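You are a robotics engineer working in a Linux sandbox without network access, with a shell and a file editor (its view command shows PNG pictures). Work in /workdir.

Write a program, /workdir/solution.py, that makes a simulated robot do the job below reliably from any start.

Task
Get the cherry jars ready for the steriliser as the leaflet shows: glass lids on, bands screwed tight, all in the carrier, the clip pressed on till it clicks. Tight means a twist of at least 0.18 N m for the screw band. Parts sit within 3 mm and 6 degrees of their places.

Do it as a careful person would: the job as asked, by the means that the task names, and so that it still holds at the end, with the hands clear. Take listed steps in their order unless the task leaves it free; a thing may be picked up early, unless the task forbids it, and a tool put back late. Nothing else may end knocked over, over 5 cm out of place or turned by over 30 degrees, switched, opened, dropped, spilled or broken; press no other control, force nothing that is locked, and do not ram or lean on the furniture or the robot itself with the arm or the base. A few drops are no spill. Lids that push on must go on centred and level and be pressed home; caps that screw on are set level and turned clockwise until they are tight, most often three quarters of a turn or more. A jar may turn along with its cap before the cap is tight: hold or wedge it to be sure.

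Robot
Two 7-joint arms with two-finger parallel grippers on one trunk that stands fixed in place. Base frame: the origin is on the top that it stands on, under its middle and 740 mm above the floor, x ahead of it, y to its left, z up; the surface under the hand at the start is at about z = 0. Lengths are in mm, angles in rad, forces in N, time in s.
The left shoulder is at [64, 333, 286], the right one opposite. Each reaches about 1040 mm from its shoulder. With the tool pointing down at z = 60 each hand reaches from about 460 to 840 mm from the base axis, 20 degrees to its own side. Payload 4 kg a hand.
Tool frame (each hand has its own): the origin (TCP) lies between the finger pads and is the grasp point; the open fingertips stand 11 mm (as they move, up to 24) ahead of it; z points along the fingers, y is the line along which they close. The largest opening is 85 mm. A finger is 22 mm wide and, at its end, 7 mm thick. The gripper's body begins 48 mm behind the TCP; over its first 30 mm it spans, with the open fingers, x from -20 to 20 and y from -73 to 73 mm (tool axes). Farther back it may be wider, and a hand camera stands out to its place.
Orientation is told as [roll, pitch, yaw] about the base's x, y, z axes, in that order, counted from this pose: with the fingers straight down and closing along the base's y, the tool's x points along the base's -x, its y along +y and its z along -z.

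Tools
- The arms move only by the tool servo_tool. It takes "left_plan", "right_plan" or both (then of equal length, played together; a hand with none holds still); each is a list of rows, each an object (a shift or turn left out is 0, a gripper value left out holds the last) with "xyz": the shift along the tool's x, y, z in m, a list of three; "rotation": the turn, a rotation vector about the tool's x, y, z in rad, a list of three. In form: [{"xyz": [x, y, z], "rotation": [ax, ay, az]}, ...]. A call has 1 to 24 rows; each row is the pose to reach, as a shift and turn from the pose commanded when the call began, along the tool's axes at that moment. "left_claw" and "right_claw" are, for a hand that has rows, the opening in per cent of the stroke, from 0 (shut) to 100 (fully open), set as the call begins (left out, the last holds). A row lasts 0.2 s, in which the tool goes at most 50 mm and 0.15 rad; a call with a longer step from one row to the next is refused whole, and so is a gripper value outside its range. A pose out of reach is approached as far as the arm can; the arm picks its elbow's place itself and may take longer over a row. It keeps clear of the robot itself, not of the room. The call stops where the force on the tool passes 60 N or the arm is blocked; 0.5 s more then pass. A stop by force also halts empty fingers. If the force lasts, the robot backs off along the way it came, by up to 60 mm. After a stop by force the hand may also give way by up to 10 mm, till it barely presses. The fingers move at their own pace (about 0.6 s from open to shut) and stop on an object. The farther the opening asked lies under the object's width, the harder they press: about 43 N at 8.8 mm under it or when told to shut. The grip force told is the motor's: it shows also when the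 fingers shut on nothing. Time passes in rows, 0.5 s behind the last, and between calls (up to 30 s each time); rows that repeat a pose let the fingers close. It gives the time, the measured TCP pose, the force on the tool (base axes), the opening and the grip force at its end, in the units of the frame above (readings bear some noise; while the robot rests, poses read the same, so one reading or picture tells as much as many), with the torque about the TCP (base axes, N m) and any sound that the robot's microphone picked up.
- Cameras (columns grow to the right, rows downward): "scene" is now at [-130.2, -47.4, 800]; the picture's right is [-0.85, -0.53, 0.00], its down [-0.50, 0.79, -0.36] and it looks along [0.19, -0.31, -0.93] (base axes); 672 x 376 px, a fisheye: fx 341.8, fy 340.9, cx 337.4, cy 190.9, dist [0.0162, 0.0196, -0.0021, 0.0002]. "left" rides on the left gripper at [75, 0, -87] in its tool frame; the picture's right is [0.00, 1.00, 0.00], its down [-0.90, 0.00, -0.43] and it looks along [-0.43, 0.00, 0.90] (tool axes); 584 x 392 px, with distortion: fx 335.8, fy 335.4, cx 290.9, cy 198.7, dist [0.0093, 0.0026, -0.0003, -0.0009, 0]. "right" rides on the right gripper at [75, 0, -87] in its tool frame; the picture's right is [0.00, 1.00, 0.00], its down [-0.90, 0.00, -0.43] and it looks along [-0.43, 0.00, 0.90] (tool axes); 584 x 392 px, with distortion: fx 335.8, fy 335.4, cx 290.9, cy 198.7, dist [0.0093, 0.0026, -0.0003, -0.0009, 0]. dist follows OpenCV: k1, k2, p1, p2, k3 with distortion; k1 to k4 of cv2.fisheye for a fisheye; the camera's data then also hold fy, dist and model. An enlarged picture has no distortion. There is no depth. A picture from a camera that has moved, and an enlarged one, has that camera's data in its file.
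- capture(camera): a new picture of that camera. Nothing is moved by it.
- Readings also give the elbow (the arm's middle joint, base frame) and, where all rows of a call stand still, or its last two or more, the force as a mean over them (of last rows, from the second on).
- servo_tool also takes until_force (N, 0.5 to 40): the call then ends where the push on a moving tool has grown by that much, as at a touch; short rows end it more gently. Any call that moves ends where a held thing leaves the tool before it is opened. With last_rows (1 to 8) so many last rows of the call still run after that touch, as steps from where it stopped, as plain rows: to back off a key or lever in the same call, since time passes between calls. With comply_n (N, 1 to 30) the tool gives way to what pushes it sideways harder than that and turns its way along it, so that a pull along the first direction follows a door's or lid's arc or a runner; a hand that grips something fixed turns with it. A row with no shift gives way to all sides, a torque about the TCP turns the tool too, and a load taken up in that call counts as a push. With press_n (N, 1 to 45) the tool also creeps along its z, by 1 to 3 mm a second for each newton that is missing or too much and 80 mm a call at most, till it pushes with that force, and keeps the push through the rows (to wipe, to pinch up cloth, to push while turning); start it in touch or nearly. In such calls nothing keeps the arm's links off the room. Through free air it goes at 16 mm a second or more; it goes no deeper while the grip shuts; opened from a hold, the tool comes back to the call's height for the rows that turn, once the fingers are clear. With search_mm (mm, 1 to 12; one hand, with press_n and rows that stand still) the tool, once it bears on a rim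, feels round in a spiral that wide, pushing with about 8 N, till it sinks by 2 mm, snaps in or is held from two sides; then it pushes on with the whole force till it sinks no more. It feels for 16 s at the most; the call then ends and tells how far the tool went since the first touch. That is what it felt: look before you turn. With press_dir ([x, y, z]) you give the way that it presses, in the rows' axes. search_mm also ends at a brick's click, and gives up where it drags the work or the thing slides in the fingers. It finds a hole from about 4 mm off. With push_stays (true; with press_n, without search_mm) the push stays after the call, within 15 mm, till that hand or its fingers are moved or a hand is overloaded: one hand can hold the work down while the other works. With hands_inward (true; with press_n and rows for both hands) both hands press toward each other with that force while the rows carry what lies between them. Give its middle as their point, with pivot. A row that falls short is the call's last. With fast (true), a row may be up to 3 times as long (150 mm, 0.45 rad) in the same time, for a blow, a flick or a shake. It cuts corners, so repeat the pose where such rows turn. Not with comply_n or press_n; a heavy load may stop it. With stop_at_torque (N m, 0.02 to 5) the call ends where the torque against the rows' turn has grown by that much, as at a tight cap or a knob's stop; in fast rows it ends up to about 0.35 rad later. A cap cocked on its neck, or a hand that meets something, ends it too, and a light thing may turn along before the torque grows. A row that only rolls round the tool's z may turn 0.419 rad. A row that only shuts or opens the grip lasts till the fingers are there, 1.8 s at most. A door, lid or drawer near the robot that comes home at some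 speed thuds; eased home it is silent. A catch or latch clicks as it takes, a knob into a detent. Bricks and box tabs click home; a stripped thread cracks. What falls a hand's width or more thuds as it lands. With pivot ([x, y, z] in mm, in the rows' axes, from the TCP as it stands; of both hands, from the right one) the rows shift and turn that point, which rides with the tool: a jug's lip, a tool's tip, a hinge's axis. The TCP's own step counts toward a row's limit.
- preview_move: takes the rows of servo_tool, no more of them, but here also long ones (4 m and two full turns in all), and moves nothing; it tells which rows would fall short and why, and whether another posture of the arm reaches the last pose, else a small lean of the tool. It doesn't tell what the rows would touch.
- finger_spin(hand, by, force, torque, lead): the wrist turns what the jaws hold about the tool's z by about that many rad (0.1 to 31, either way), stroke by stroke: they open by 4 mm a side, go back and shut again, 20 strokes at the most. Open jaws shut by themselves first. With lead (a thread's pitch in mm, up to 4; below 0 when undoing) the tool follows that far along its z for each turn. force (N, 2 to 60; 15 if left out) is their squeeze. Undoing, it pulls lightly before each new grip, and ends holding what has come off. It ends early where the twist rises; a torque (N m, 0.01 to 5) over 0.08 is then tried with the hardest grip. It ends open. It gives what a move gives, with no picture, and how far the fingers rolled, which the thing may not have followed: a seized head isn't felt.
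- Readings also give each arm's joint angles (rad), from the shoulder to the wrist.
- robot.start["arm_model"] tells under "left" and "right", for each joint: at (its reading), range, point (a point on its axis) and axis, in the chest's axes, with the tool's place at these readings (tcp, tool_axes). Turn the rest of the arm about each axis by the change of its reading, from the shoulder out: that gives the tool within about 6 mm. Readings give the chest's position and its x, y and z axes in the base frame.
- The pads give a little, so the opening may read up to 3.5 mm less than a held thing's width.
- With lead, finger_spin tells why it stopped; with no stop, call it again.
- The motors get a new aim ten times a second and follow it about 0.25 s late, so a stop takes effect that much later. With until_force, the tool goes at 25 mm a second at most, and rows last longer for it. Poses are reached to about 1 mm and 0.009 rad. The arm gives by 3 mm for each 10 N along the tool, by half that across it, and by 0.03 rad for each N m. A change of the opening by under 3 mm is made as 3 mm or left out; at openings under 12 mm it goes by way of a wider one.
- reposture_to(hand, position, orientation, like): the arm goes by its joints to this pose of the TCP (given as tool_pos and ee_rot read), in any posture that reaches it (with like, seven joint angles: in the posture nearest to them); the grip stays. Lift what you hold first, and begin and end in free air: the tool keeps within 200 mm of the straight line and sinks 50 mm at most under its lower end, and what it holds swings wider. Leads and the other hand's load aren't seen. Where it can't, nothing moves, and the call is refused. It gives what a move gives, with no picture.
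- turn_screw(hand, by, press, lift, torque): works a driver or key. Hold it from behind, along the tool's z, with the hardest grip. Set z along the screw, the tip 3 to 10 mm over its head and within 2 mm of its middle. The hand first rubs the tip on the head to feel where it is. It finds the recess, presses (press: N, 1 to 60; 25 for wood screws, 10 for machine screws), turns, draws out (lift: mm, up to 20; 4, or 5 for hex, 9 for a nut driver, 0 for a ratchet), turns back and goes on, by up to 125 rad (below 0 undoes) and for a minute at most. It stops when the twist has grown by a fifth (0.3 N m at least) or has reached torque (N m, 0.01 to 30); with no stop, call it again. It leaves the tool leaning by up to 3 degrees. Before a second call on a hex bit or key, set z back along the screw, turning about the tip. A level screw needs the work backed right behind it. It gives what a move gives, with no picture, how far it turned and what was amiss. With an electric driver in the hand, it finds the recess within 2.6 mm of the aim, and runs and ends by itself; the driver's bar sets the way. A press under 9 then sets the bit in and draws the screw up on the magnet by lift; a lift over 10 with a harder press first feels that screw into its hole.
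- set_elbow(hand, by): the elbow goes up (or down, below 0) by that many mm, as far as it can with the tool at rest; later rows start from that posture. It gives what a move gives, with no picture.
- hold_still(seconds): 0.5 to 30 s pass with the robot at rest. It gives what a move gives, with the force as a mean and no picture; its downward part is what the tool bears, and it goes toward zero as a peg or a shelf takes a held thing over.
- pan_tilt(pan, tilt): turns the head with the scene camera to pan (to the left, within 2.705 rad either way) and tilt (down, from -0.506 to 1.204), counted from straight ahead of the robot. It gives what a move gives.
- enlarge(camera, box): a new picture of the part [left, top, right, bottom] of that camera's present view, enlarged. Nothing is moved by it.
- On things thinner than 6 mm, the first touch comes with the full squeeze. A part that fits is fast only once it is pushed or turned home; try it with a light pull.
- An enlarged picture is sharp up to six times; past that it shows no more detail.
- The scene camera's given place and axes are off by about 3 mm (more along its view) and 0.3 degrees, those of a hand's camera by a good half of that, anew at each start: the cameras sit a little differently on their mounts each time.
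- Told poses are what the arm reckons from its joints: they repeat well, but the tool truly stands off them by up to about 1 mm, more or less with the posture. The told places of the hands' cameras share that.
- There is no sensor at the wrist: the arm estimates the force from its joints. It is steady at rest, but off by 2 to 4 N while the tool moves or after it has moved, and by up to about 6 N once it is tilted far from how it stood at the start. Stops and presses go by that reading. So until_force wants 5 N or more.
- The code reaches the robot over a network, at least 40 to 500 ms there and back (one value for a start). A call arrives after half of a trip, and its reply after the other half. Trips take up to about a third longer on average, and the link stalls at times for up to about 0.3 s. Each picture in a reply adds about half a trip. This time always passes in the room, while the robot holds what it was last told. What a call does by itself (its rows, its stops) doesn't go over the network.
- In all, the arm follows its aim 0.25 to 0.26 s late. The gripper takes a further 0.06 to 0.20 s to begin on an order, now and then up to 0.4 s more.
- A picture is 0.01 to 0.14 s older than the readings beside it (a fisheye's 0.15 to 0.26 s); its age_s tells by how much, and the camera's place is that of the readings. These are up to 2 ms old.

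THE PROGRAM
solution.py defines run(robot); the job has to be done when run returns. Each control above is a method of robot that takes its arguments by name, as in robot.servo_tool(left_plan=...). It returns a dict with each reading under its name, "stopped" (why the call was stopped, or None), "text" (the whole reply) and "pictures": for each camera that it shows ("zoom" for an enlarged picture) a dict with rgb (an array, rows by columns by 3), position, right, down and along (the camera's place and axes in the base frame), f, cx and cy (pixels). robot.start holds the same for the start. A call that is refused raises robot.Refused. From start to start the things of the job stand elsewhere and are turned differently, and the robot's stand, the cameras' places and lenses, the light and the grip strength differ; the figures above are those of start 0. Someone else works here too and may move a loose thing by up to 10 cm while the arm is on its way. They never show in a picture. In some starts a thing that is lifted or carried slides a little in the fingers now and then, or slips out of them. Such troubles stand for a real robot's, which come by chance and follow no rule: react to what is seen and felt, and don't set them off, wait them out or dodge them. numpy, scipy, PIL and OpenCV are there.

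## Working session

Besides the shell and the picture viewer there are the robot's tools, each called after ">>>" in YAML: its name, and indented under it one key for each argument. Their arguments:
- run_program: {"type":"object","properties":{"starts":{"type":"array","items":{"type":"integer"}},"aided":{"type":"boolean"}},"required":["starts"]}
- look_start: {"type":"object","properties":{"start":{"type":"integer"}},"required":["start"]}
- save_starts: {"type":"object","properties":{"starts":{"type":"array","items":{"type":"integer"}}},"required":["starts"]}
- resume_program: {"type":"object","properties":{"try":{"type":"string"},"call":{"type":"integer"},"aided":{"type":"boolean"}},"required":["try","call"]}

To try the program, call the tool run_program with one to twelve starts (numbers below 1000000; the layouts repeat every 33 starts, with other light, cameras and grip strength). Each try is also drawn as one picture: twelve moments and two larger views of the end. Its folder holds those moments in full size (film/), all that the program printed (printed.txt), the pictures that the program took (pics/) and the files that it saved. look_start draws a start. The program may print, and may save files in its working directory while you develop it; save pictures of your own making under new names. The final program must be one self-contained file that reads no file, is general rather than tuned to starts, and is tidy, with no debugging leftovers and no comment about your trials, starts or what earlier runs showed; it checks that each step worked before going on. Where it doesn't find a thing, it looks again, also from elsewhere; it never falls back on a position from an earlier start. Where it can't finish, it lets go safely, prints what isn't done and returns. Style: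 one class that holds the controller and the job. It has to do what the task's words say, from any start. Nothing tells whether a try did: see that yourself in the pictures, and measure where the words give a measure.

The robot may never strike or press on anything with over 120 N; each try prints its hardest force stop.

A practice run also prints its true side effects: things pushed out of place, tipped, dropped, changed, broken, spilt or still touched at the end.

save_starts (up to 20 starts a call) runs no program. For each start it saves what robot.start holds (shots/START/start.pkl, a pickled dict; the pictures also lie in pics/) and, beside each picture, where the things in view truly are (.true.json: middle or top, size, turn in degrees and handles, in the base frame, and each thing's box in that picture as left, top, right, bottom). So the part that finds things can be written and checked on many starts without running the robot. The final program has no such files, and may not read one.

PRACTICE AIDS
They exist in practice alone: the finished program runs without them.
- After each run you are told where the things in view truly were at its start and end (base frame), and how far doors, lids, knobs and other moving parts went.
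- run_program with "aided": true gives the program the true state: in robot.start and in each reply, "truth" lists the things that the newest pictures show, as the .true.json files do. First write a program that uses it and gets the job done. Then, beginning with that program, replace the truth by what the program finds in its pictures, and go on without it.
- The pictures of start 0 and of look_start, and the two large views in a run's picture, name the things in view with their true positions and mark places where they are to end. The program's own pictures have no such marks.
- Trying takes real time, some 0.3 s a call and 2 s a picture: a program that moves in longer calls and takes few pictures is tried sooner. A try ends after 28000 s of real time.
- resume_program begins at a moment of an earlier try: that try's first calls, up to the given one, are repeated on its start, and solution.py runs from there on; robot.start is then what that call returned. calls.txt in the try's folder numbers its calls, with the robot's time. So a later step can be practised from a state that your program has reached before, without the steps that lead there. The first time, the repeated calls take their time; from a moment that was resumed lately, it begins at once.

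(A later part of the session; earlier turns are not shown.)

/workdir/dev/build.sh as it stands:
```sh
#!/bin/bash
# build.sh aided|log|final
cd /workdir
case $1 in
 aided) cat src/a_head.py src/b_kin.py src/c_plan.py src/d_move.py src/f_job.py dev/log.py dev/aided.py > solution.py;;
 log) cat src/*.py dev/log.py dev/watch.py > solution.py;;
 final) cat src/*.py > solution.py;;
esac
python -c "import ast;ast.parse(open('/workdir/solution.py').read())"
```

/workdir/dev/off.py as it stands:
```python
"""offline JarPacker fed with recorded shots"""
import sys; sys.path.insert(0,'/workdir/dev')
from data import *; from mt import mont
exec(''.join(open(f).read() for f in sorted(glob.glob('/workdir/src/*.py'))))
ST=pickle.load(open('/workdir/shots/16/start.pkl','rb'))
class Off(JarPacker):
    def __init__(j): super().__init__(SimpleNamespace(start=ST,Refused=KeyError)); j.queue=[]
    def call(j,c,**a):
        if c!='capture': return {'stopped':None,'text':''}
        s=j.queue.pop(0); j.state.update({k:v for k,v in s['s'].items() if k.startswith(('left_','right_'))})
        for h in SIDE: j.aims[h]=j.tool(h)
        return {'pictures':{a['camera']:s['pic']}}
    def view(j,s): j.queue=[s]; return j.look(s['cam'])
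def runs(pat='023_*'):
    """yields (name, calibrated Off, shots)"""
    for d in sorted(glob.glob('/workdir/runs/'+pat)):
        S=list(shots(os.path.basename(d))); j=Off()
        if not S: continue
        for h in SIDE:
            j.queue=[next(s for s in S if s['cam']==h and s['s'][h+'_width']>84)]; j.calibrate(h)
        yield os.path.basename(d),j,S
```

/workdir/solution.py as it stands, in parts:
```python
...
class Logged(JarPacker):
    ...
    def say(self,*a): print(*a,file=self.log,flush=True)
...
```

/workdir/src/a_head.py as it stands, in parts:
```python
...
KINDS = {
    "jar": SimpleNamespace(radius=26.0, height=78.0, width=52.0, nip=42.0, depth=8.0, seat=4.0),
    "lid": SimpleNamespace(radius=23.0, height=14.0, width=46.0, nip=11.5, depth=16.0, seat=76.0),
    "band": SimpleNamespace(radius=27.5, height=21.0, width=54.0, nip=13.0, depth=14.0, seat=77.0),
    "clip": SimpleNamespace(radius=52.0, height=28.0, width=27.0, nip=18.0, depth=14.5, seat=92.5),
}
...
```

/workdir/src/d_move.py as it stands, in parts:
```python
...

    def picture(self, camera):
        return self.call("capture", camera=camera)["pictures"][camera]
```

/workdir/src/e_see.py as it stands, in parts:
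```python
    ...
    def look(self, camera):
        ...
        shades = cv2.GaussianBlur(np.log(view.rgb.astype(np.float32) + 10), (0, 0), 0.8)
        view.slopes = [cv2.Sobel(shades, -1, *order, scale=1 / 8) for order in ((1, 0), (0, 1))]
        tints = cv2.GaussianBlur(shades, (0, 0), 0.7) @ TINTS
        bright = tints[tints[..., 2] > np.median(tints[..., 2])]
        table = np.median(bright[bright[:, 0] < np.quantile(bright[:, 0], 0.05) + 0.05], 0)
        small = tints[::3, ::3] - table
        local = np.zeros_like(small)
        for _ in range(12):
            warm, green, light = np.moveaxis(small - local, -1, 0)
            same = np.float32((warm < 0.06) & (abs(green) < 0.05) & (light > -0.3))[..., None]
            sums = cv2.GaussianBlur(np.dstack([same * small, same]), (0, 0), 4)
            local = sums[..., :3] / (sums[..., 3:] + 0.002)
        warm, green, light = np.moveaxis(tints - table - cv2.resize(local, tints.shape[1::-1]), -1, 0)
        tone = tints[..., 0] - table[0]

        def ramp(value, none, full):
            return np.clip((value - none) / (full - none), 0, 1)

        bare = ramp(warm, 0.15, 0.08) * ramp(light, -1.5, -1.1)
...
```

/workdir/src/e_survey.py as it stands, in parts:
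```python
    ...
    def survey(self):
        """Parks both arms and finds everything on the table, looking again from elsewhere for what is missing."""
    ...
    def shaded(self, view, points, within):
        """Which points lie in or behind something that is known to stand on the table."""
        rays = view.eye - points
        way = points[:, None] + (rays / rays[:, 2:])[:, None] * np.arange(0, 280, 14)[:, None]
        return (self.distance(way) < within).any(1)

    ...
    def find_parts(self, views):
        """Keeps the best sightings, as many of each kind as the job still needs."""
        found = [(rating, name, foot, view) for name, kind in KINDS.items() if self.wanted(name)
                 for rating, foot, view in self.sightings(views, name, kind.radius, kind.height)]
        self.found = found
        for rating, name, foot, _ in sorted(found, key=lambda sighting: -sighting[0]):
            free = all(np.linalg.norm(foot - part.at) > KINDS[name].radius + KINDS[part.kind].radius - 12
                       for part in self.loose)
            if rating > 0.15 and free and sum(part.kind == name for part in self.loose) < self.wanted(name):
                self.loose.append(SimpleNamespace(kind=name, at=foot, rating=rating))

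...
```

View /workdir/dev/t.jpg

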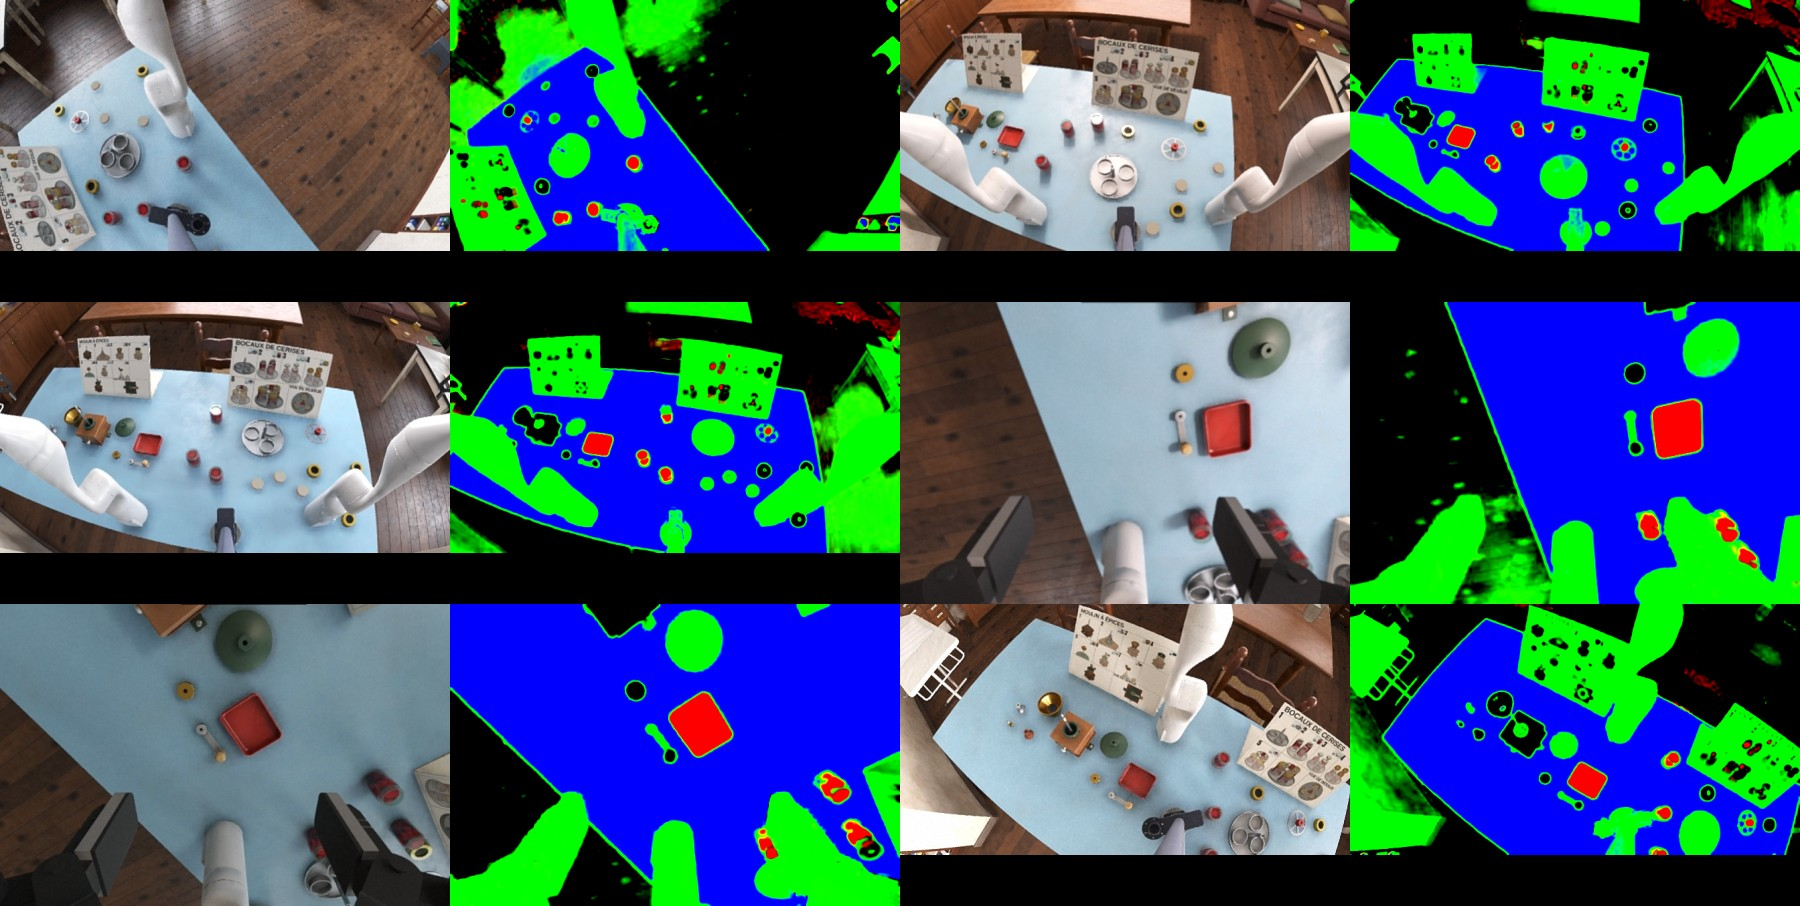

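```bash
cd /workdir && cat > dev/watch.py <<'E'
class Dev(Logged):
    def read_table(self,views):
        t=_time.process_time(); super().read_table(views)
        self.say('TABLE',len(views),f'{_time.process_time()-t:.0f}s','car',None if self.carrier is None else self.carrier.round(2),[(p.kind,p.at.round().tolist(),round(float(p.rating),2)) for p in self.loose],np.round(self.leaflets,2).tolist(),len(self.clutter))
E
cat > /tmp/only.py <<'E'
def run(robot):
    j=Dev(robot); j.survey()
E
sed -i 's/    def picture(self, camera):/    def picture_(self, camera):/' src/d_move.py; sed -i 's/rating > 0.15 and free/rating > 0.25 and free/' src/e_survey.py; bash dev/build.sh log; cat /tmp/only.py >> solution.py; python dev/evalsurvey.py '023_*3*' | sed 's/np.float64//g'
```

```text
33 10 min j0.41/11 maxerr b0.68/16 next ((0.3), 'jar', [226.0, 81.0]) car 10 0 [(2, 798, 1, 230), (11, -9, 0, 220), (-264, -805, -131, 315), (189, -558, -124, 190)] cl 55 8s
34 10 min j0.36/5 maxerr b0.69/5 next ((0.21), 'lid', [560.0, 132.0]) car 1 2 [(4, 810, 0, 225), (9, 4, -2, 215)] cl 23 5s
37 10 min c0.38/8 maxerr l0.44/13 next ((0.19), 'jar', [479.0, 371.0]) car 7 -1 [(303, -74, -72, 315), (11, 812, 3, 225)] cl 55 6s
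38 10 min l0.49/8 maxerr l0.54/205 next ((0.17), 'lid', [87.0, 354.0]) car 6 -0 [(-7, 846, -1, 235), (7, 1, -1, 220)] cl 33 7s
39 10 min c0.36/1 maxerr l0.51/9 next ((0.19), 'band', [548.0, -115.0]) car 1 1 [(13, 829, -1, 230), (6, -11, 1, 225)] cl 18 5s
```

>>> run_program:
  starts: [99,100,101,102,103,104,105,106,107,108,109]
  aided: true

```text
start 99: the program ran to its end; ended at 30 s after 15 calls; force stops 0; side effects: none; picture: runs/024_start99/film.png
truly, at the start (base frame, mm): jar carrier middle [276.0, -173.0, 57.0], turned -55.0 degrees; cherry jar middle [10.0, -183.0, 39.0], turned 40.0 degrees; glass lid middle [509.0, -452.0, 7.0], turned -80.0 degrees; cherry jar middle [109.0, -4.0, 39.0], turned 32.0 degrees; glass lid middle [395.0, -307.0, 7.0], turned -29.0 degrees; cherry jar middle [225.0, 58.0, 39.0], turned 151.0 degrees; glass lid middle [218.0, -323.0, 7.0], turned 31.0 degrees; screw band middle [354.0, -29.0, 11.0], turned 47.0 degrees; screw band middle [298.0, -547.0, 11.0], turned -103.0 degrees; screw band middle [659.0, -303.0, 11.0], turned 34.0 degrees; spring clip middle [523.0, -275.0, 14.0], turned -46.0 degrees; jar leaflet middle [512.0, 67.0, 133.0], turned -44.0 degrees
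truly, at the end (base frame, mm): jar carrier middle [276.0, -173.0, 57.0], turned -55.0 degrees; cherry jar middle [10.0, -183.0, 39.0], turned 40.0 degrees; glass lid middle [509.0, -452.0, 7.0], turned -80.0 degrees; cherry jar middle [109.0, -4.0, 39.0], turned 32.0 degrees; glass lid middle [395.0, -307.0, 7.0], turned -29.0 degrees; cherry jar middle [225.0, 58.0, 39.0], turned 151.0 degrees; glass lid middle [218.0, -323.0, 7.0], turned 31.0 degrees; screw band middle [354.0, -29.0, 11.0], turned 47.0 degrees; screw band middle [298.0, -547.0, 11.0], turned -103.0 degrees; screw band middle [659.0, -303.0, 11.0], turned 34.0 degrees; spring clip middle [523.0, -275.0, 14.0], turned -46.0 degrees

start 100: the program ran to its end; ended at 28 s after 15 calls; force stops 0; side effects: none; picture: runs/024_start100/film.png
truly, at the start (base frame, mm): jar carrier middle [213.0, 45.0, 57.0], turned -167.0 degrees; cherry jar middle [425.0, 114.0, 39.0], turned -151.0 degrees; glass lid middle [170.0, -206.0, 7.0], turned -41.0 degrees; cherry jar middle [245.0, 314.0, 39.0], turned 28.0 degrees; glass lid middle [15.0, -90.0, 7.0], turned -14.0 degrees; cherry jar middle [402.0, 236.0, 39.0], turned -135.0 degrees; glass lid middle [235.0, -366.0, 7.0], turned -7.0 degrees; screw band middle [404.0, -10.0, 11.0], turned -168.0 degrees; screw band middle [76.0, -182.0, 11.0], turned 51.0 degrees; screw band middle [433.0, -320.0, 11.0], turned 49.0 degrees; spring clip middle [326.0, -194.0, 14.0], turned -74.0 degrees; jar leaflet middle [600.0, -71.0, 133.0], turned -103.0 degrees
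truly, at the end (base frame, mm): jar carrier middle [213.0, 45.0, 57.0], turned -167.0 degrees; cherry jar middle [425.0, 114.0, 39.0], turned -151.0 degrees; glass lid middle [170.0, -206.0, 7.0], turned -41.0 degrees; cherry jar middle [245.0, 314.0, 39.0], turned 28.0 degrees; glass lid middle [15.0, -90.0, 7.0], turned -14.0 degrees; cherry jar middle [402.0, 236.0, 39.0], turned -135.0 degrees; glass lid middle [235.0, -366.0, 7.0], turned -7.0 degrees; screw band middle [404.0, -10.0, 11.0], turned -168.0 degrees; screw band middle [76.0, -182.0, 11.0], turned 51.0 degrees; screw band middle [433.0, -320.0, 11.0], turned 49.0 degrees; spring clip middle [326.0, -194.0, 14.0], turned -74.0 degrees; knurled nut middle [340.0, 645.0, 6.0], turned -103.0 degrees

start 101: the program ran to its end; ended at 28 s after 15 calls; force stops 0; side effects: none; picture: runs/024_start101/film.png
truly, at the start (base frame, mm): jar carrier middle [334.0, -130.0, 57.0], turned -83.0 degrees; cherry jar middle [376.0, 27.0, 39.0], turned -101.0 degrees; glass lid middle [78.0, -227.0, 7.0], turned 88.0 degrees; cherry jar middle [286.0, 101.0, 39.0], turned 44.0 degrees; glass lid middle [358.0, -525.0, 7.0], turned 162.0 degrees; cherry jar middle [169.0, -14.0, 39.0], turned -126.0 degrees; glass lid middle [258.0, -519.0, 7.0], turned 169.0 degrees; screw band middle [115.0, -126.0, 11.0], turned 13.0 degrees; screw band middle [181.0, -285.0, 11.0], turned -159.0 degrees; spring clip middle [335.0, -416.0, 14.0], turned -97.0 degrees; jar leaflet middle [632.0, -194.0, 133.0], turned -98.0 degrees
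truly, at the end (base frame, mm): jar carrier middle [334.0, -130.0, 57.0], turned -83.0 degrees; cherry jar middle [376.0, 27.0, 39.0], turned -101.0 degrees; glass lid middle [78.0, -227.0, 7.0], turned 88.0 degrees; cherry jar middle [286.0, 101.0, 39.0], turned 44.0 degrees; glass lid middle [358.0, -525.0, 7.0], turned 162.0 degrees; cherry jar middle [169.0, -14.0, 39.0], turned -126.0 degrees; glass lid middle [258.0, -519.0, 7.0], turned 169.0 degrees; screw band middle [115.0, -126.0, 11.0], turned 13.0 degrees; screw band middle [165.0, -429.0, 11.0], turned 29.0 degrees; screw band middle [181.0, -285.0, 11.0], turned -159.0 degrees; spring clip middle [335.0, -416.0, 14.0], turned -97.0 degrees

start 102: the program ran to its end; ended at 28 s after 15 calls; force stops 0; side effects: none; picture: runs/024_start102/film.png
truly, at the start (base frame, mm): jar carrier middle [352.0, 43.0, 57.0], turned -102.0 degrees; cherry jar middle [223.0, 223.0, 39.0], turned 12.0 degrees; glass lid middle [218.0, -115.0, 7.0], turned 26.0 degrees; cherry jar middle [241.0, 363.0, 39.0], turned -112.0 degrees; glass lid middle [370.0, -296.0, 7.0], turned 26.0 degrees; cherry jar middle [421.0, 238.0, 39.0], turned 104.0 degrees; glass lid middle [259.0, -303.0, 7.0], turned 57.0 degrees; screw band middle [330.0, 234.0, 11.0], turned 40.0 degrees; screw band middle [78.0, -164.0, 11.0], turned 106.0 degrees; screw band middle [497.0, -299.0, 11.0], turned -99.0 degrees; spring clip middle [457.0, -150.0, 14.0], turned -108.0 degrees; jar leaflet middle [624.0, 98.0, 133.0], turned -81.0 degrees
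truly, at the end (base frame, mm): jar carrier middle [352.0, 43.0, 57.0], turned -102.0 degrees; cherry jar middle [223.0, 223.0, 39.0], turned 12.0 degrees; glass lid middle [218.0, -115.0, 7.0], turned 26.0 degrees; cherry jar middle [241.0, 363.0, 39.0], turned -112.0 degrees; glass lid middle [370.0, -296.0, 7.0], turned 26.0 degrees; cherry jar middle [421.0, 238.0, 39.0], turned 104.0 degrees; glass lid middle [259.0, -303.0, 7.0], turned 57.0 degrees; screw band middle [330.0, 234.0, 11.0], turned 40.0 degrees; screw band middle [78.0, -164.0, 11.0], turned 106.0 degrees; screw band middle [497.0, -299.0, 11.0], turned -99.0 degrees; spring clip middle [457.0, -150.0, 14.0], turned -108.0 degrees; domed lid middle [236.0, 675.0, 18.0], turned -79.0 degrees; knurled nut middle [100.0, 639.0, 6.0], turned -79.0 degrees

start 103: the program ran to its end; ended at 28 s after 14 calls; force stops 0; side effects: none; picture: runs/024_start103/film.png
truly, at the start (base frame, mm): jar carrier middle [115.0, 117.0, 57.0], turned -64.0 degrees; cherry jar middle [-109.0, 173.0, 39.0], turned -74.0 degrees; glass lid middle [79.0, -161.0, 7.0], turned -126.0 degrees; cherry jar middle [-25.0, 420.0, 39.0], turned -113.0 degrees; glass lid middle [230.0, -149.0, 7.0], turned -144.0 degrees; cherry jar middle [4.0, 222.0, 39.0], turned 64.0 degrees; glass lid middle [233.0, -248.0, 7.0], turned 140.0 degrees; screw band middle [301.0, -198.0, 11.0], turned 62.0 degrees; screw band middle [231.0, 221.0, 11.0], turned 153.0 degrees; screw band middle [395.0, -140.0, 11.0], turned 106.0 degrees; spring clip middle [337.0, -6.0, 14.0], turned 81.0 degrees; jar leaflet middle [394.0, 273.0, 133.0], turned -56.0 degrees
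truly, at the end (base frame, mm): jar carrier middle [115.0, 117.0, 57.0], turned -64.0 degrees; cherry jar middle [-109.0, 173.0, 39.0], turned -74.0 degrees; glass lid middle [79.0, -161.0, 7.0], turned -126.0 degrees; cherry jar middle [-25.0, 420.0, 39.0], turned -113.0 degrees; glass lid middle [230.0, -149.0, 7.0], turned -144.0 degrees; cherry jar middle [4.0, 222.0, 39.0], turned 64.0 degrees; glass lid middle [233.0, -248.0, 7.0], turned 140.0 degrees; screw band middle [301.0, -198.0, 11.0], turned 62.0 degrees; screw band middle [231.0, 221.0, 11.0], turned 153.0 degrees; screw band middle [395.0, -140.0, 11.0], turned 106.0 degrees; spring clip middle [337.0, -6.0, 14.0], turned 81.0 degrees

start 104: the program ran to its end; ended at 26 s after 15 calls; force stops 0; side effects: none; picture: runs/024_start104/film.png
truly, at the start (base frame, mm): jar carrier middle [227.0, -94.0, 57.0], turned 84.0 degrees; cherry jar middle [146.0, 49.0, 39.0], turned 10.0 degrees; glass lid middle [445.0, -111.0, 7.0], turned -132.0 degrees; cherry jar middle [200.0, 166.0, 39.0], turned -151.0 degrees; glass lid middle [246.0, -251.0, 7.0], turned -138.0 degrees; cherry jar middle [329.0, 149.0, 39.0], turned -144.0 degrees; screw band middle [85.0, -229.0, 11.0], turned 9.0 degrees; screw band middle [345.0, -272.0, 11.0], turned 117.0 degrees; screw band middle [338.0, -463.0, 11.0], turned 102.0 degrees; spring clip middle [461.0, -333.0, 14.0], turned -77.0 degrees; jar leaflet middle [639.0, -150.0, 133.0], turned -89.0 degrees
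truly, at the end (base frame, mm): jar carrier middle [227.0, -94.0, 57.0], turned 84.0 degrees; cherry jar middle [146.0, 49.0, 39.0], turned 10.0 degrees; glass lid middle [445.0, -111.0, 7.0], turned -132.0 degrees; cherry jar middle [200.0, 166.0, 39.0], turned -151.0 degrees; glass lid middle [246.0, -251.0, 7.0], turned -138.0 degrees; cherry jar middle [329.0, 149.0, 39.0], turned -144.0 degrees; glass lid middle [182.0, -445.0, 7.0], turned -21.0 degrees; screw band middle [85.0, -229.0, 11.0], turned 9.0 degrees; screw band middle [345.0, -272.0, 11.0], turned 117.0 degrees; screw band middle [338.0, -463.0, 11.0], turned 102.0 degrees; spring clip middle [461.0, -333.0, 14.0], turned -77.0 degrees; hopper middle [337.0, 819.0, 29.0], turned -89.0 degrees; rusty cone middle [196.0, 836.0, 18.0], turned -89.0 degrees

start 105: the program ran to its end; ended at 26 s after 15 calls; force stops 0; side effects: none; picture: runs/024_start105/film.png
truly, at the start (base frame, mm): jar carrier middle [218.0, 27.0, 57.0], turned 61.0 degrees; cherry jar middle [66.0, 220.0, 39.0], turned -161.0 degrees; glass lid middle [453.0, -219.0, 7.0], turned -40.0 degrees; cherry jar middle [-45.0, -129.0, 39.0], turned 1.0 degrees; glass lid middle [254.0, -366.0, 7.0], turned -114.0 degrees; cherry jar middle [-29.0, 143.0, 39.0], turned 86.0 degrees; glass lid middle [535.0, -245.0, 7.0], turned -94.0 degrees; screw band middle [383.0, -165.0, 11.0], turned 42.0 degrees; screw band middle [156.0, -280.0, 11.0], turned 158.0 degrees; screw band middle [573.0, -123.0, 11.0], turned 126.0 degrees; spring clip middle [451.0, -31.0, 14.0], turned -37.0 degrees; jar leaflet middle [384.0, 213.0, 133.0], turned -30.0 degrees
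truly, at the end (base frame, mm): jar carrier middle [218.0, 27.0, 57.0], turned 61.0 degrees; cherry jar middle [66.0, 220.0, 39.0], turned -161.0 degrees; glass lid middle [453.0, -219.0, 7.0], turned -40.0 degrees; glass lid middle [254.0, -366.0, 7.0], turned -114.0 degrees; cherry jar middle [-29.0, 143.0, 39.0], turned 86.0 degrees; glass lid middle [535.0, -245.0, 7.0], turned -94.0 degrees; screw band middle [383.0, -165.0, 11.0], turned 42.0 degrees; screw band middle [156.0, -280.0, 11.0], turned 158.0 degrees; screw band middle [573.0, -123.0, 11.0], turned 126.0 degrees; spring clip middle [451.0, -31.0, 14.0], turned -37.0 degrees

start 106: the program ran to its end; ended at 28 s after 15 calls; force stops 0; side effects: none; picture: runs/024_start106/film.png
truly, at the start (base frame, mm): jar carrier middle [111.0, 139.0, 57.0], turned -57.0 degrees; cherry jar middle [-106.0, 175.0, 39.0], turned 47.0 degrees; glass lid middle [218.0, -29.0, 7.0], turned 108.0 degrees; cherry jar middle [-110.0, 400.0, 39.0], turned -87.0 degrees; glass lid middle [429.0, -94.0, 7.0], turned 83.0 degrees; cherry jar middle [-50.0, 239.0, 39.0], turned 136.0 degrees; glass lid middle [202.0, -139.0, 7.0], turned -3.0 degrees; screw band middle [86.0, -106.0, 11.0], turned 114.0 degrees; screw band middle [256.0, 188.0, 11.0], turned 18.0 degrees; screw band middle [156.0, -218.0, 11.0], turned 115.0 degrees; spring clip middle [326.0, 40.0, 14.0], turned -13.0 degrees; jar leaflet middle [349.0, 331.0, 133.0], turned -50.0 degrees
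truly, at the end (base frame, mm): jar carrier middle [111.0, 139.0, 57.0], turned -57.0 degrees; cherry jar middle [-106.0, 175.0, 39.0], turned 47.0 degrees; glass lid middle [218.0, -29.0, 7.0], turned 108.0 degrees; cherry jar middle [-110.0, 400.0, 39.0], turned -87.0 degrees; glass lid middle [429.0, -94.0, 7.0], turned 83.0 degrees; cherry jar middle [-50.0, 239.0, 39.0], turned 136.0 degrees; glass lid middle [202.0, -139.0, 7.0], turned -3.0 degrees; screw band middle [86.0, -106.0, 11.0], turned 114.0 degrees; screw band middle [256.0, 188.0, 11.0], turned 18.0 degrees; screw band middle [156.0, -218.0, 11.0], turned 115.0 degrees; spring clip middle [326.0, 40.0, 14.0], turned -13.0 degrees

start 107: the program ran to its end; ended at 32 s after 15 calls; force stops 0; side effects: none; picture: runs/024_start107/film.png
truly, at the start (base frame, mm): jar carrier middle [307.0, 75.0, 57.0], turned -83.0 degrees; cherry jar middle [227.0, 398.0, 39.0], turned 97.0 degrees; glass lid middle [313.0, -237.0, 7.0], turned -91.0 degrees; cherry jar middle [308.0, 318.0, 39.0], turned -142.0 degrees; glass lid middle [257.0, -156.0, 7.0], turned 170.0 degrees; cherry jar middle [454.0, 375.0, 39.0], turned -97.0 degrees; glass lid middle [383.0, -53.0, 7.0], turned 138.0 degrees; screw band middle [450.0, 165.0, 11.0], turned -22.0 degrees; screw band middle [180.0, -180.0, 11.0], turned 3.0 degrees; screw band middle [470.0, -248.0, 11.0], turned 125.0 degrees; spring clip middle [499.0, -61.0, 14.0], turned -79.0 degrees; jar leaflet middle [637.0, 131.0, 133.0], turned -79.0 degrees
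truly, at the end (base frame, mm): jar carrier middle [307.0, 75.0, 57.0], turned -83.0 degrees; cherry jar middle [227.0, 398.0, 39.0], turned 97.0 degrees; glass lid middle [313.0, -237.0, 7.0], turned -91.0 degrees; cherry jar middle [308.0, 318.0, 39.0], turned -142.0 degrees; glass lid middle [257.0, -156.0, 7.0], turned 170.0 degrees; cherry jar middle [454.0, 375.0, 39.0], turned -97.0 degrees; glass lid middle [383.0, -53.0, 7.0], turned 138.0 degrees; screw band middle [450.0, 165.0, 11.0], turned -22.0 degrees; screw band middle [180.0, -180.0, 11.0], turned 3.0 degrees; screw band middle [470.0, -248.0, 11.0], turned 125.0 degrees; spring clip middle [499.0, -61.0, 14.0], turned -79.0 degrees; domed lid middle [250.0, 729.0, 18.0], turned -79.0 degrees; scrap dish middle [206.0, 579.0, 11.0], turned -79.0 degrees; knurled nut middle [114.0, 694.0, 6.0], turned -79.0 degrees

start 108: the program ran to its end; ended at 27 s after 15 calls; force stops 0; side effects: none; picture: runs/024_start108/film.png
truly, at the start (base frame, mm): jar carrier middle [372.0, -29.0, 57.0], turned -94.0 degrees; cherry jar middle [242.0, 132.0, 39.0], turned -108.0 degrees; glass lid middle [205.0, -48.0, 7.0], turned 134.0 degrees; cherry jar middle [367.0, 245.0, 39.0], turned 6.0 degrees; glass lid middle [237.0, -383.0, 7.0], turned -89.0 degrees; cherry jar middle [445.0, 127.0, 39.0], turned 174.0 degrees; glass lid middle [227.0, -171.0, 7.0], turned 67.0 degrees; screw band middle [144.0, -154.0, 11.0], turned -154.0 degrees; screw band middle [262.0, -267.0, 11.0], turned -84.0 degrees; screw band middle [437.0, -392.0, 11.0], turned -45.0 degrees; spring clip middle [404.0, -237.0, 14.0], turned -101.0 degrees; jar leaflet middle [633.0, -60.0, 133.0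], turned -97.0 degrees
truly, at the end (base frame, mm): jar carrier middle [372.0, -29.0, 57.0], turned -94.0 degrees; cherry jar middle [242.0, 132.0, 39.0], turned -108.0 degrees; glass lid middle [205.0, -48.0, 7.0], turned 134.0 degrees; cherry jar middle [367.0, 245.0, 39.0], turned 6.0 degrees; glass lid middle [237.0, -383.0, 7.0], turned -89.0 degrees; cherry jar middle [445.0, 127.0, 39.0], turned 174.0 degrees; glass lid middle [227.0, -171.0, 7.0], turned 67.0 degrees; screw band middle [144.0, -154.0, 11.0], turned -154.0 degrees; screw band middle [262.0, -267.0, 11.0], turned -84.0 degrees; screw band middle [437.0, -392.0, 11.0], turned -45.0 degrees; spring clip middle [404.0, -237.0, 14.0], turned -101.0 degrees; knurled nut middle [296.0, 609.0, 6.0], turned -97.0 degrees

start 109: the program ran to its end; ended at 30 s after 15 calls; force stops 0; side effects: none; picture: runs/024_start109/film.png
truly, at the start (base frame, mm): jar carrier middle [262.0, 90.0, 57.0], turned -89.0 degrees; cherry jar middle [350.0, 248.0, 39.0], turned -8.0 degrees; glass lid middle [198.0, -71.0, 7.0], turned -104.0 degrees; cherry jar middle [171.0, 355.0, 39.0], turned 65.0 degrees; glass lid middle [172.0, -151.0, 7.0], turned 9.0 degrees; cherry jar middle [429.0, 349.0, 39.0], turned -36.0 degrees; glass lid middle [276.0, -181.0, 7.0], turned 4.0 degrees; screw band middle [416.0, 168.0, 11.0], turned 176.0 degrees; screw band middle [449.0, -204.0, 11.0], turned 153.0 degrees; screw band middle [364.0, -221.0, 11.0], turned -2.0 degrees; spring clip middle [377.0, -78.0, 14.0], turned -84.0 degrees; jar leaflet middle [621.0, 64.0, 133.0], turned -90.0 degrees
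truly, at the end (base frame, mm): jar carrier middle [262.0, 90.0, 57.0], turned -89.0 degrees; cherry jar middle [350.0, 248.0, 39.0], turned -8.0 degrees; glass lid middle [198.0, -71.0, 7.0], turned -104.0 degrees; cherry jar middle [171.0, 355.0, 39.0], turned 65.0 degrees; glass lid middle [172.0, -151.0, 7.0], turned 9.0 degrees; cherry jar middle [429.0, 349.0, 39.0], turned -36.0 degrees; glass lid middle [276.0, -181.0, 7.0], turned 4.0 degrees; screw band middle [416.0, 168.0, 11.0], turned 176.0 degrees; screw band middle [449.0, -204.0, 11.0], turned 153.0 degrees; screw band middle [364.0, -221.0, 11.0], turned -2.0 degrees; spring clip middle [377.0, -78.0, 14.0], turned -84.0 degrees; knurled nut middle [208.0, 705.0, 6.0], turned -90.0 degrees; domed lid middle [348.0, 715.0, 18.0], turned -90.0 degrees; crank middle [188.0, 590.0, 17.0], turned -90.0 degrees; scrap dish middle [278.0, 575.0, 11.0], turned -90.0 degrees
```

```bash
cd /workdir; time python dev/evalsurvey.py '024_*' | sed 's/np.float64//g'
```

```text
100 10 min l0.40/2 maxerr b0.79/6 next ((0.28), 'jar', [383.0, 233.0]) car 6 0 [(4, 805, 0, 230), (7, 2, -1, 220)] cl 31 5s
101 10 min l0.55/5 maxerr b0.79/6 next ((0.18), 'lid', [89.0, 351.0]) car 7 -1 [(28, 803, -2, 230), (2, -1, 0, 220)] cl 38 6s
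102 10 min l0.46/8 maxerr l0.46/8 next ((0.19), 'lid', [328.0, 231.0]) car 2 -0 [(4, -3, 0, 220), (2, 776, -9, 210)] cl 38 6s
103 10 min j0.45/3 maxerr b0.81/8 next ((0.32), 'jar', [-15.0, 434.0]) car 6 -1 [(-8, 806, 0, 230), (-2, 1, -1, 215)] cl 29 5s
104 10 min l0.47/6 maxerr l0.47/204 next ((0.21), 'lid', [366.0, 506.0]) car 7 0 [(-1, 839, 1, 230), (17, -18, -1, 200)] cl 28 6s
105 10 min c0.42/5 maxerr l0.54/10 next ((0.16), 'band', [554.0, -150.0]) car 4 -1 [(13, 829, -1, 230), (0, -8, 0, 225)] cl 26 5s
106 10 min l0.44/8 maxerr l0.51/9 next ((0.41), 'jar', [-96.0, 415.0]) car 8 -2 [(34, 797, 0, 225), (5, 2, 0, 220)] cl 26 5s
107 10 min c0.41/3 maxerr l0.51/5 next ((0.16), 'lid', [501.0, 394.0]) car 3 -1 [(6, -1, 0, 215), (20, 781, -3, 195)] cl 37 5s
108 10 min l0.40/2 maxerr j0.56/4 next ((0.23), 'jar', [240.0, 163.0]) car 1 0 [(3, 785, 0, 235), (0, 5, 0, 215)] cl 27 5s
109 10 min l0.51/6 maxerr l0.53/7 next ((0.29), 'band', [401.0, 158.0]) car 1 -1 [(5, 805, 0, 230), (5, 0, 0, 215)] cl 28 5s
99 10 min j0.37/12 maxerr j0.37/12 next ((0.36), 'jar', [227.0, 101.0]) car 1 1 [(-5, 800, 0, 230), (10, -11, 1, 230)] cl 44 6s
real	1m4.063s
user	1m8.063s
sys	0m2.371s
```

```bash
cd /workdir && python - <<'E'
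s=open('/workdir/src/e_see.py').read()
s=s.replace('''            warm, green, light = np.moveaxis(small - local, -1, 0)
            same = np.float32((warm < 0.06) & (abs(green) < 0.05) & (light > -0.3))[..., None]
''','''            warm, green, _ = np.moveaxis(small - local, -1, 0)
            same = np.float32((warm < 0.06) & (abs(green) < 0.05) & (small[..., 2] > small[..., 0] - 0.3))[..., None]
''')
open('/workdir/src/e_see.py','w').write(s)
s=open('/workdir/src/e_survey.py').read()
s=s.replace('''        for rating, name, foot, _ in sorted(found, key=lambda sighting: -sighting[0]):
            free = all(np.linalg.norm(foot - part.at) > KINDS[name].radius + KINDS[part.kind].radius - 12
                       for part in self.loose)
''','''        for rating, name, foot, view in sorted(found, key=lambda sighting: -sighting[0]):
            free = not self.shaded(view, foot + [[0, 0, KINDS[name].nip]], -8)[0] and all(
                np.linalg.norm(foot - part.at) > KINDS[name].radius + KINDS[part.kind].radius - 12 for part in self.loose)
''')
open('/workdir/src/e_survey.py','w').write(s)
E
grep -B3 -A1 "left the tool" runs/023_*/log.txt | cut -c10-260; python dev/evalsurvey.py '023_start3[37]' | sed 's/np.float64//g'
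```

```text
start16/log.txt-105 206s grip<take<fetch R 1 {'right_claw': 0.0} [528.8, -206.1, 27.5] [0.0, -0.002, 2.353] F [0.0, -0.8, 3.5] Tz -0.08 w 46.1 
start16/log.txt-106 208s rise R 1 {} [529.3, -206.5, 42.6] [0.0, -0.002, 2.353] F [-0.3, -0.6, -0.5] Tz -0.13 w 46.1 
start16/log.txt-   err [ 0.3 -0.5  0.1]
start16/log.txt:107 209s put<fetch R 20 {} [516.9, -180.4, 159.4] [-0.003, -0.002, 2.416] F [-1.5, -1.7, 1.3] Tz -0.04 w 0.0 ['stopped in row 6 (right hand): the held thing left the tool; the commanded pose is now the measured one']
start16/log.txt-108 211s grip<put<fetch R 1 {'right_claw': 77.6} [516.9, -180.3, 159.6] [-0.003, -0.002, 2.416] F [-1.7, -1.3, 0.4] Tz -0.02 w 66.4 

start38/log.txt-214 371s tighten R 4 {'until_force': 10} [181.2, -88.6, 97.4] [-0.002, 0.0, -0.101] F [2.1, 0.0, 0.4] Tz 0.32 w 64.4 
start38/log.txt-   err [ 0.2  0.4 -0.6]
start38/log.txt-215 373s grip<tighten<screw R 1 {'right_claw': 0.0} [181.2, -89.5, 98.5] [0.0, 0.0, -0.101] F [2.0, 0.2, -0.8] Tz 0.25 w 54.8 
start38/log.txt:216 374s tighten<screw R 8 {} [180.8, -88.3, 202.4] [-0.001, 0.002, -0.009] F [1.7, 1.3, -0.5] Tz 0.15 w 0.0 ['stopped in row 5 (right hand): the held thing left the tool; the commanded pose is now the measured one']
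start38/log.txt-217 375s tighten L 2 {'left_claw': 82.4} [221.2, -40.8, 163.8] [-0.002, -1.147, -2.264] F [-2.0, 2.2, 1.4] Tz 0.27 w 70.4 

start39/log.txt-88 168s grip<take<fetch L 1 {'left_claw': 0.0} [254.5, -363.6, 27.8] [0.001, -0.171, -1.836] F [-0.1, 0.6, 0.4] Tz -0.04 w 45.2 
start39/log.txt-89 169s rise L 1 {} [254.9, -363.5, 43.6] [0.002, -0.171, -1.835] F [0.0, 2.0, -0.5] Tz -0.17 w 35.6 
start39/log.txt-   err [ 0.2 -0.1  0.8]
start39/log.txt:90 170s put<fetch L 16 {} [254.8, -363.5, 43.9] [0.002, -0.173, -1.835] F [0.1, 1.6, 0.1] Tz 0.03 w 0.0 ['stopped in row 1 (left hand): the held thing left the tool; the commanded pose is now the measured one']
start39/log.txt-91 171s grip<put<fetch L 1 {'left_claw': 77.6} [254.7, -363.2, 43.7] [0.002, -0.171, -1.835] F [-0.3, 1.4, -0.1] Tz 0.07 w 66.3 

start39/log.txt-460 856s roll<tighten R 2 {} [196.0, 14.1, 105.6] [0.007, 0.017, 0.508] F [0.2, 0.4, -0.6] Tz 0.2 w 64.5 ['stops so far: 2, the hardest at 85 N']
start39/log.txt-   err [-0.4  3.1 -0.2]
start39/log.txt-461 858s grip<tighten<screw R 1 {'right_claw': 0.0} [200.8, 16.1, 107.1] [0.016, 0.007, 0.503] F [6.1, 2.2, 1.2] Tz 0.04 w 0.0 ['stops so far: 2, the hardest at 85 N']
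start39/log.txt:462 861s roll<tighten R 10 {'stop_at_torque': 0.4} [201.6, 16.0, 106.9] [0.009, 0.011, 0.007] F [1.3, 0.2, -0.5] Tz 0.09 w 0.0 ['stops so far: 2, the hardest at 85 N', 'stopped in row 10 (right hand): the held thing left the tool; the 
start39/log.txt-463 picture<tighten<screw PIC left

start44/log.txt-251 410s roll<tighten R 2 {} [302.3, -86.8, 99.3] [0.021, 0.012, 1.561] F [0.8, 2.0, -0.7] Tz -0.01 w 64.0 
start44/log.txt-   err [-0.7 -0.4  0.1]
start44/log.txt-252 411s grip<tighten<screw R 1 {'right_claw': 0.0} [303.0, -86.4, 98.9] [0.024, 0.012, 1.558] F [-0.3, 0.2, 0.9] Tz -0.04 w 0.0 
start44/log.txt:253 412s roll<tighten R 10 {'stop_at_torque': 0.4} [303.0, -86.4, 99.0] [0.016, 0.021, 1.391] F [1.2, 0.5, -1.0] Tz 0.0 w 0.0 ['stopped in row 4 (right hand): the held thing left the tool; the commanded pose is now the measured one']
start44/log.txt-254 picture<tighten<screw PIC left

start46/log.txt-327 564s grip<tighten<screw R 1 {'right_claw': 0.0} [185.7, -51.8, 97.8] [0.0, 0.004, 2.812] F [0.6, -0.8, 3.0] Tz 0.07 w 54.9 ['stops so far: 1, the hardest at 93 N']
start46/log.txt-328 567s tighten<screw R 13 {} [186.4, -54.2, 204.6] [-0.014, 0.023, -2.391] F [0.8, -8.2, 1.4] Tz -0.38 w 54.9 ['stops so far: 1, the hardest at 93 N']
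start46/log.txt-   err [ 0.4 -2.2  1.6]
start46/log.txt:329 569s tighten L 2 {'left_claw': 82.4} [232.6, -10.9, 164.6] [-0.011, -1.152, -2.436] F [3.7, 3.1, -3.5] Tz 0.23 w 70.8 ['stops so far: 1, the hardest at 93 N', 'stopped in row 2 (left hand): the held thing left the tool; the command
start46/log.txt-330 picture<tighten<screw PIC left

start60/log.txt-135 250s grip<take<fetch R 1 {'right_claw': 0.0} [269.7, -608.9, 28.1] [-0.002, -0.002, 2.622] F [-1.1, -0.6, 0.8] Tz 0.06 w 45.6 ['stops so far: 4, the hardest at 89 N']
start60/log.txt-136 250s rise R 1 {} [269.9, -608.5, 42.7] [-0.002, -0.002, 2.622] F [0.5, -2.0, -1.5] Tz 0.02 w 45.6 ['stops so far: 4, the hardest at 89 N']
start60/log.txt-   err [-0.1  0.5  0.2]
start60/log.txt:137 252s put<fetch R 22 {} [280.6, -601.5, 156.3] [0.004, 0.005, 2.656] F [-1.7, -1.4, -0.2] Tz 0.06 w 15.2 ['heard: thud', 'stops so far: 4, the hardest at 89 N', 'stopped in row 5 (right hand): the held thing left the tool; the comma
start60/log.txt-138 253s grip<put<fetch R 1 {'right_claw': 77.6} [280.9, -601.3, 156.0] [0.002, 0.003, 2.656] F [-1.9, -1.4, 0.5] Tz 0.05 w 66.5 ['stops so far: 4, the hardest at 89 N']
33 10 min j0.41/11 maxerr b0.67/16 next ((0.3), 'jar', [226.0, 81.0]) car 10 0 [(2, 798, 1, 230), (11, -9, 0, 220), (-276, -795, -131, 320), (189, -558, -124, 190)] cl 53 7s
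37 10 min c0.38/8 maxerr l0.44/13 next ((0.17), 'lid', [-170.0, 657.0]) car 7 -1 [(11, 811, 1, 225), (300, -29, -78, 305)] cl 48 5s
```

```bash
cd /workdir && sed -n '/tighten/p' runs/023_start34/log.txt | sed -n 1,22p | cut -c1-230; grep -A12 "press_clip" runs/023_start34/log.txt | cut -c1-250 | head -12
```

```text
225 387s swing<travel<tighten R 0 {} [321.9, -916.9, 420.5] [0.757, 0.449, 2.721] F [-3.5, 2.3, -0.1] Tz 0.22 w 64.3 
226 391s swing<travel<tighten R 0 {} [618.4, -766.5, 361.3] [1.051, 0.291, -2.267] F [-3.2, 1.0, 0.1] Tz 0.04 w 64.3 
227 395s swing<travel<tighten R 0 {} [509.1, -328.1, 215.9] [0.649, 0.67, -1.117] F [-1.0, -1.4, 1.6] Tz -0.08 w 64.3 
228 397s swing<travel<tighten R 0 {} [263.4, -108.9, 180.0] [0.004, 1.279, -1.218] F [-0.4, 1.4, 2.0] Tz -0.09 w 64.3 
229 reachable<tighten<screw preview_move {} ['every row is in reach']
230 picture<tighten<screw PIC left
231 398s tighten L 2 {'left_claw': 75.3} [223.2, -0.9, 133.3] [0.001, -0.002, -1.796] F [-0.1, -1.3, -0.3] Tz 0.11 w 63.1 
232 400s tighten L 4 {'until_force': 10} [222.9, -0.8, 98.0] [0.001, -0.002, -1.798] F [0.1, -1.3, 0.0] Tz 0.18 w 63.1 
233 402s grip<tighten<screw L 1 {'left_claw': 0.0} [222.8, -0.7, 98.1] [0.001, -0.002, -1.798] F [0.1, -1.1, 0.0] Tz 0.19 w 54.8 
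234 403s tighten<screw L 2 {} [222.8, -0.7, 98.1] [0.001, -0.002, -1.798] F [0.0, -1.2, -0.1] Tz 0.2 w 54.8 
235 404s tighten R 4 {'right_claw': 82.4} [246.4, -63.9, 65.2] [0.004, 1.281, -1.217] F [0.7, 0.3, 0.9] Tz 0.13 w 70.3 
236 picture<tighten<screw PIC right
237 408s tighten R 7 {'until_force': 10} [224.8, -4.7, 47.2] [0.002, 1.279, -1.218] F [-0.2, -0.2, 0.4] Tz -0.12 w 70.3 
238 410s grip<tighten<screw R 1 {'right_claw': 0.0} [224.7, -5.1, 47.2] [-0.004, 1.278, -1.225] F [-1.1, -0.4, 0.2] Tz -0.21 w 50.4 
239 picture<tighten<screw PIC right
240 411s roll<tighten L 5 {'stop_at_torque': 0.4} [223.3, -0.8, 98.1] [0.002, -0.002, -1.894] F [-0.5, -1.4, 0.0] Tz 0.04 w 54.8 ['stopped in row 4 (left hand): the torque grew by the amount asked; the commanded pose is now the me
241 picture<tighten<screw PIC right
242 413s grip<tighten<screw R 1 {'right_claw': 82.4} [225.1, -5.7, 47.1] [-0.007, 1.278, -1.25] F [-0.5, -0.2, 0.0] Tz -0.13 w 70.3 
243 415s tighten R 4 {} [244.9, -64.0, 66.0] [-0.005, 1.277, -1.248] F [-0.1, 1.4, 0.1] Tz -0.12 w 70.3 
244 416s tighten R 4 {} [261.0, -109.3, 181.1] [-0.005, 1.274, -1.25] F [-0.3, -0.4, 0.1] Tz -0.1 w 70.3 
245 417s grip<tighten<screw L 1 {'left_claw': 75.3} [223.7, -0.6, 97.8] [0.002, -0.002, -1.892] F [-0.9, -1.1, -0.2] Tz 0.09 w 64.3 
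246 418s tighten L 3 {} [224.0, -1.1, 200.9] [-0.002, 0.0, -1.789] F [-1.6, -1.2, -0.7] Tz -0.05 w 64.3 
407 713s press_clip R 2 {'right_claw': 0} [213.2, 45.0, 174.5] [0.002, -0.002, 2.618] F [-1.4, 1.1, 1.7] Tz -0.06 w 0.0 
   err [ 0.2  0.  -0.5]
408 715s press_clip R 8 {'until_force': 8} [213.0, 45.7, 145.6] [0.0, 0.0, 2.62] F [-0.3, 0.6, 1.7] Tz 0.02 w 0.0 ["stopped in row 8 (right hand): the force on the tool changed by as much as was asked; the commanded pose now lies on the row's line, a
409 717s press_clip R 5 {'press_n': 15} [213.1, 46.0, 145.5] [-0.002, 0.0, 2.62] F [-1.7, -2.5, 14.7] Tz -0.02 w 0.0 
410 719s press_clip R 5 {'press_n': 25} [213.1, 46.1, 145.4] [-0.003, 0.0, 2.62] F [-2.4, -3.9, 24.7] Tz -0.01 w 0.0 
411 720s press_clip R 5 {'press_n': 35} [212.7, 45.6, 144.6] [-0.003, 0.0, 2.62] F [-3.4, -8.0, 35.5] Tz -0.01 w 0.0 ['heard: snap']
412 722s press_clip R 5 {'press_n': 45} [212.8, 45.7, 144.6] [-0.003, 0.0, 2.62] F [-4.1, -10.5, 44.2] Tz -0.02 w 0.0 
413 723s rise R 3 {} [213.1, 45.6, 215.8] [-0.001, -0.001, 2.618] F [-2.1, 0.7, 0.5] Tz -0.08 w 0.0 
   err [ 0.1 -0.1 -4.2]
414 725s grip<press_clip R 1 {'right_claw': 100.0} [213.2, 45.6, 215.6] [0.0, -0.002, 2.618] F [-2.2, 0.9, 0.6] Tz -0.09 w 85.2 
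415 picture<press_clip PIC right
416 726s rise R 1 {} [213.0, 45.1, 249.6] [-0.002, -0.002, 2.62] F [-1.3, 1.4, -1.1] Tz -0.17 w 85.2 
```

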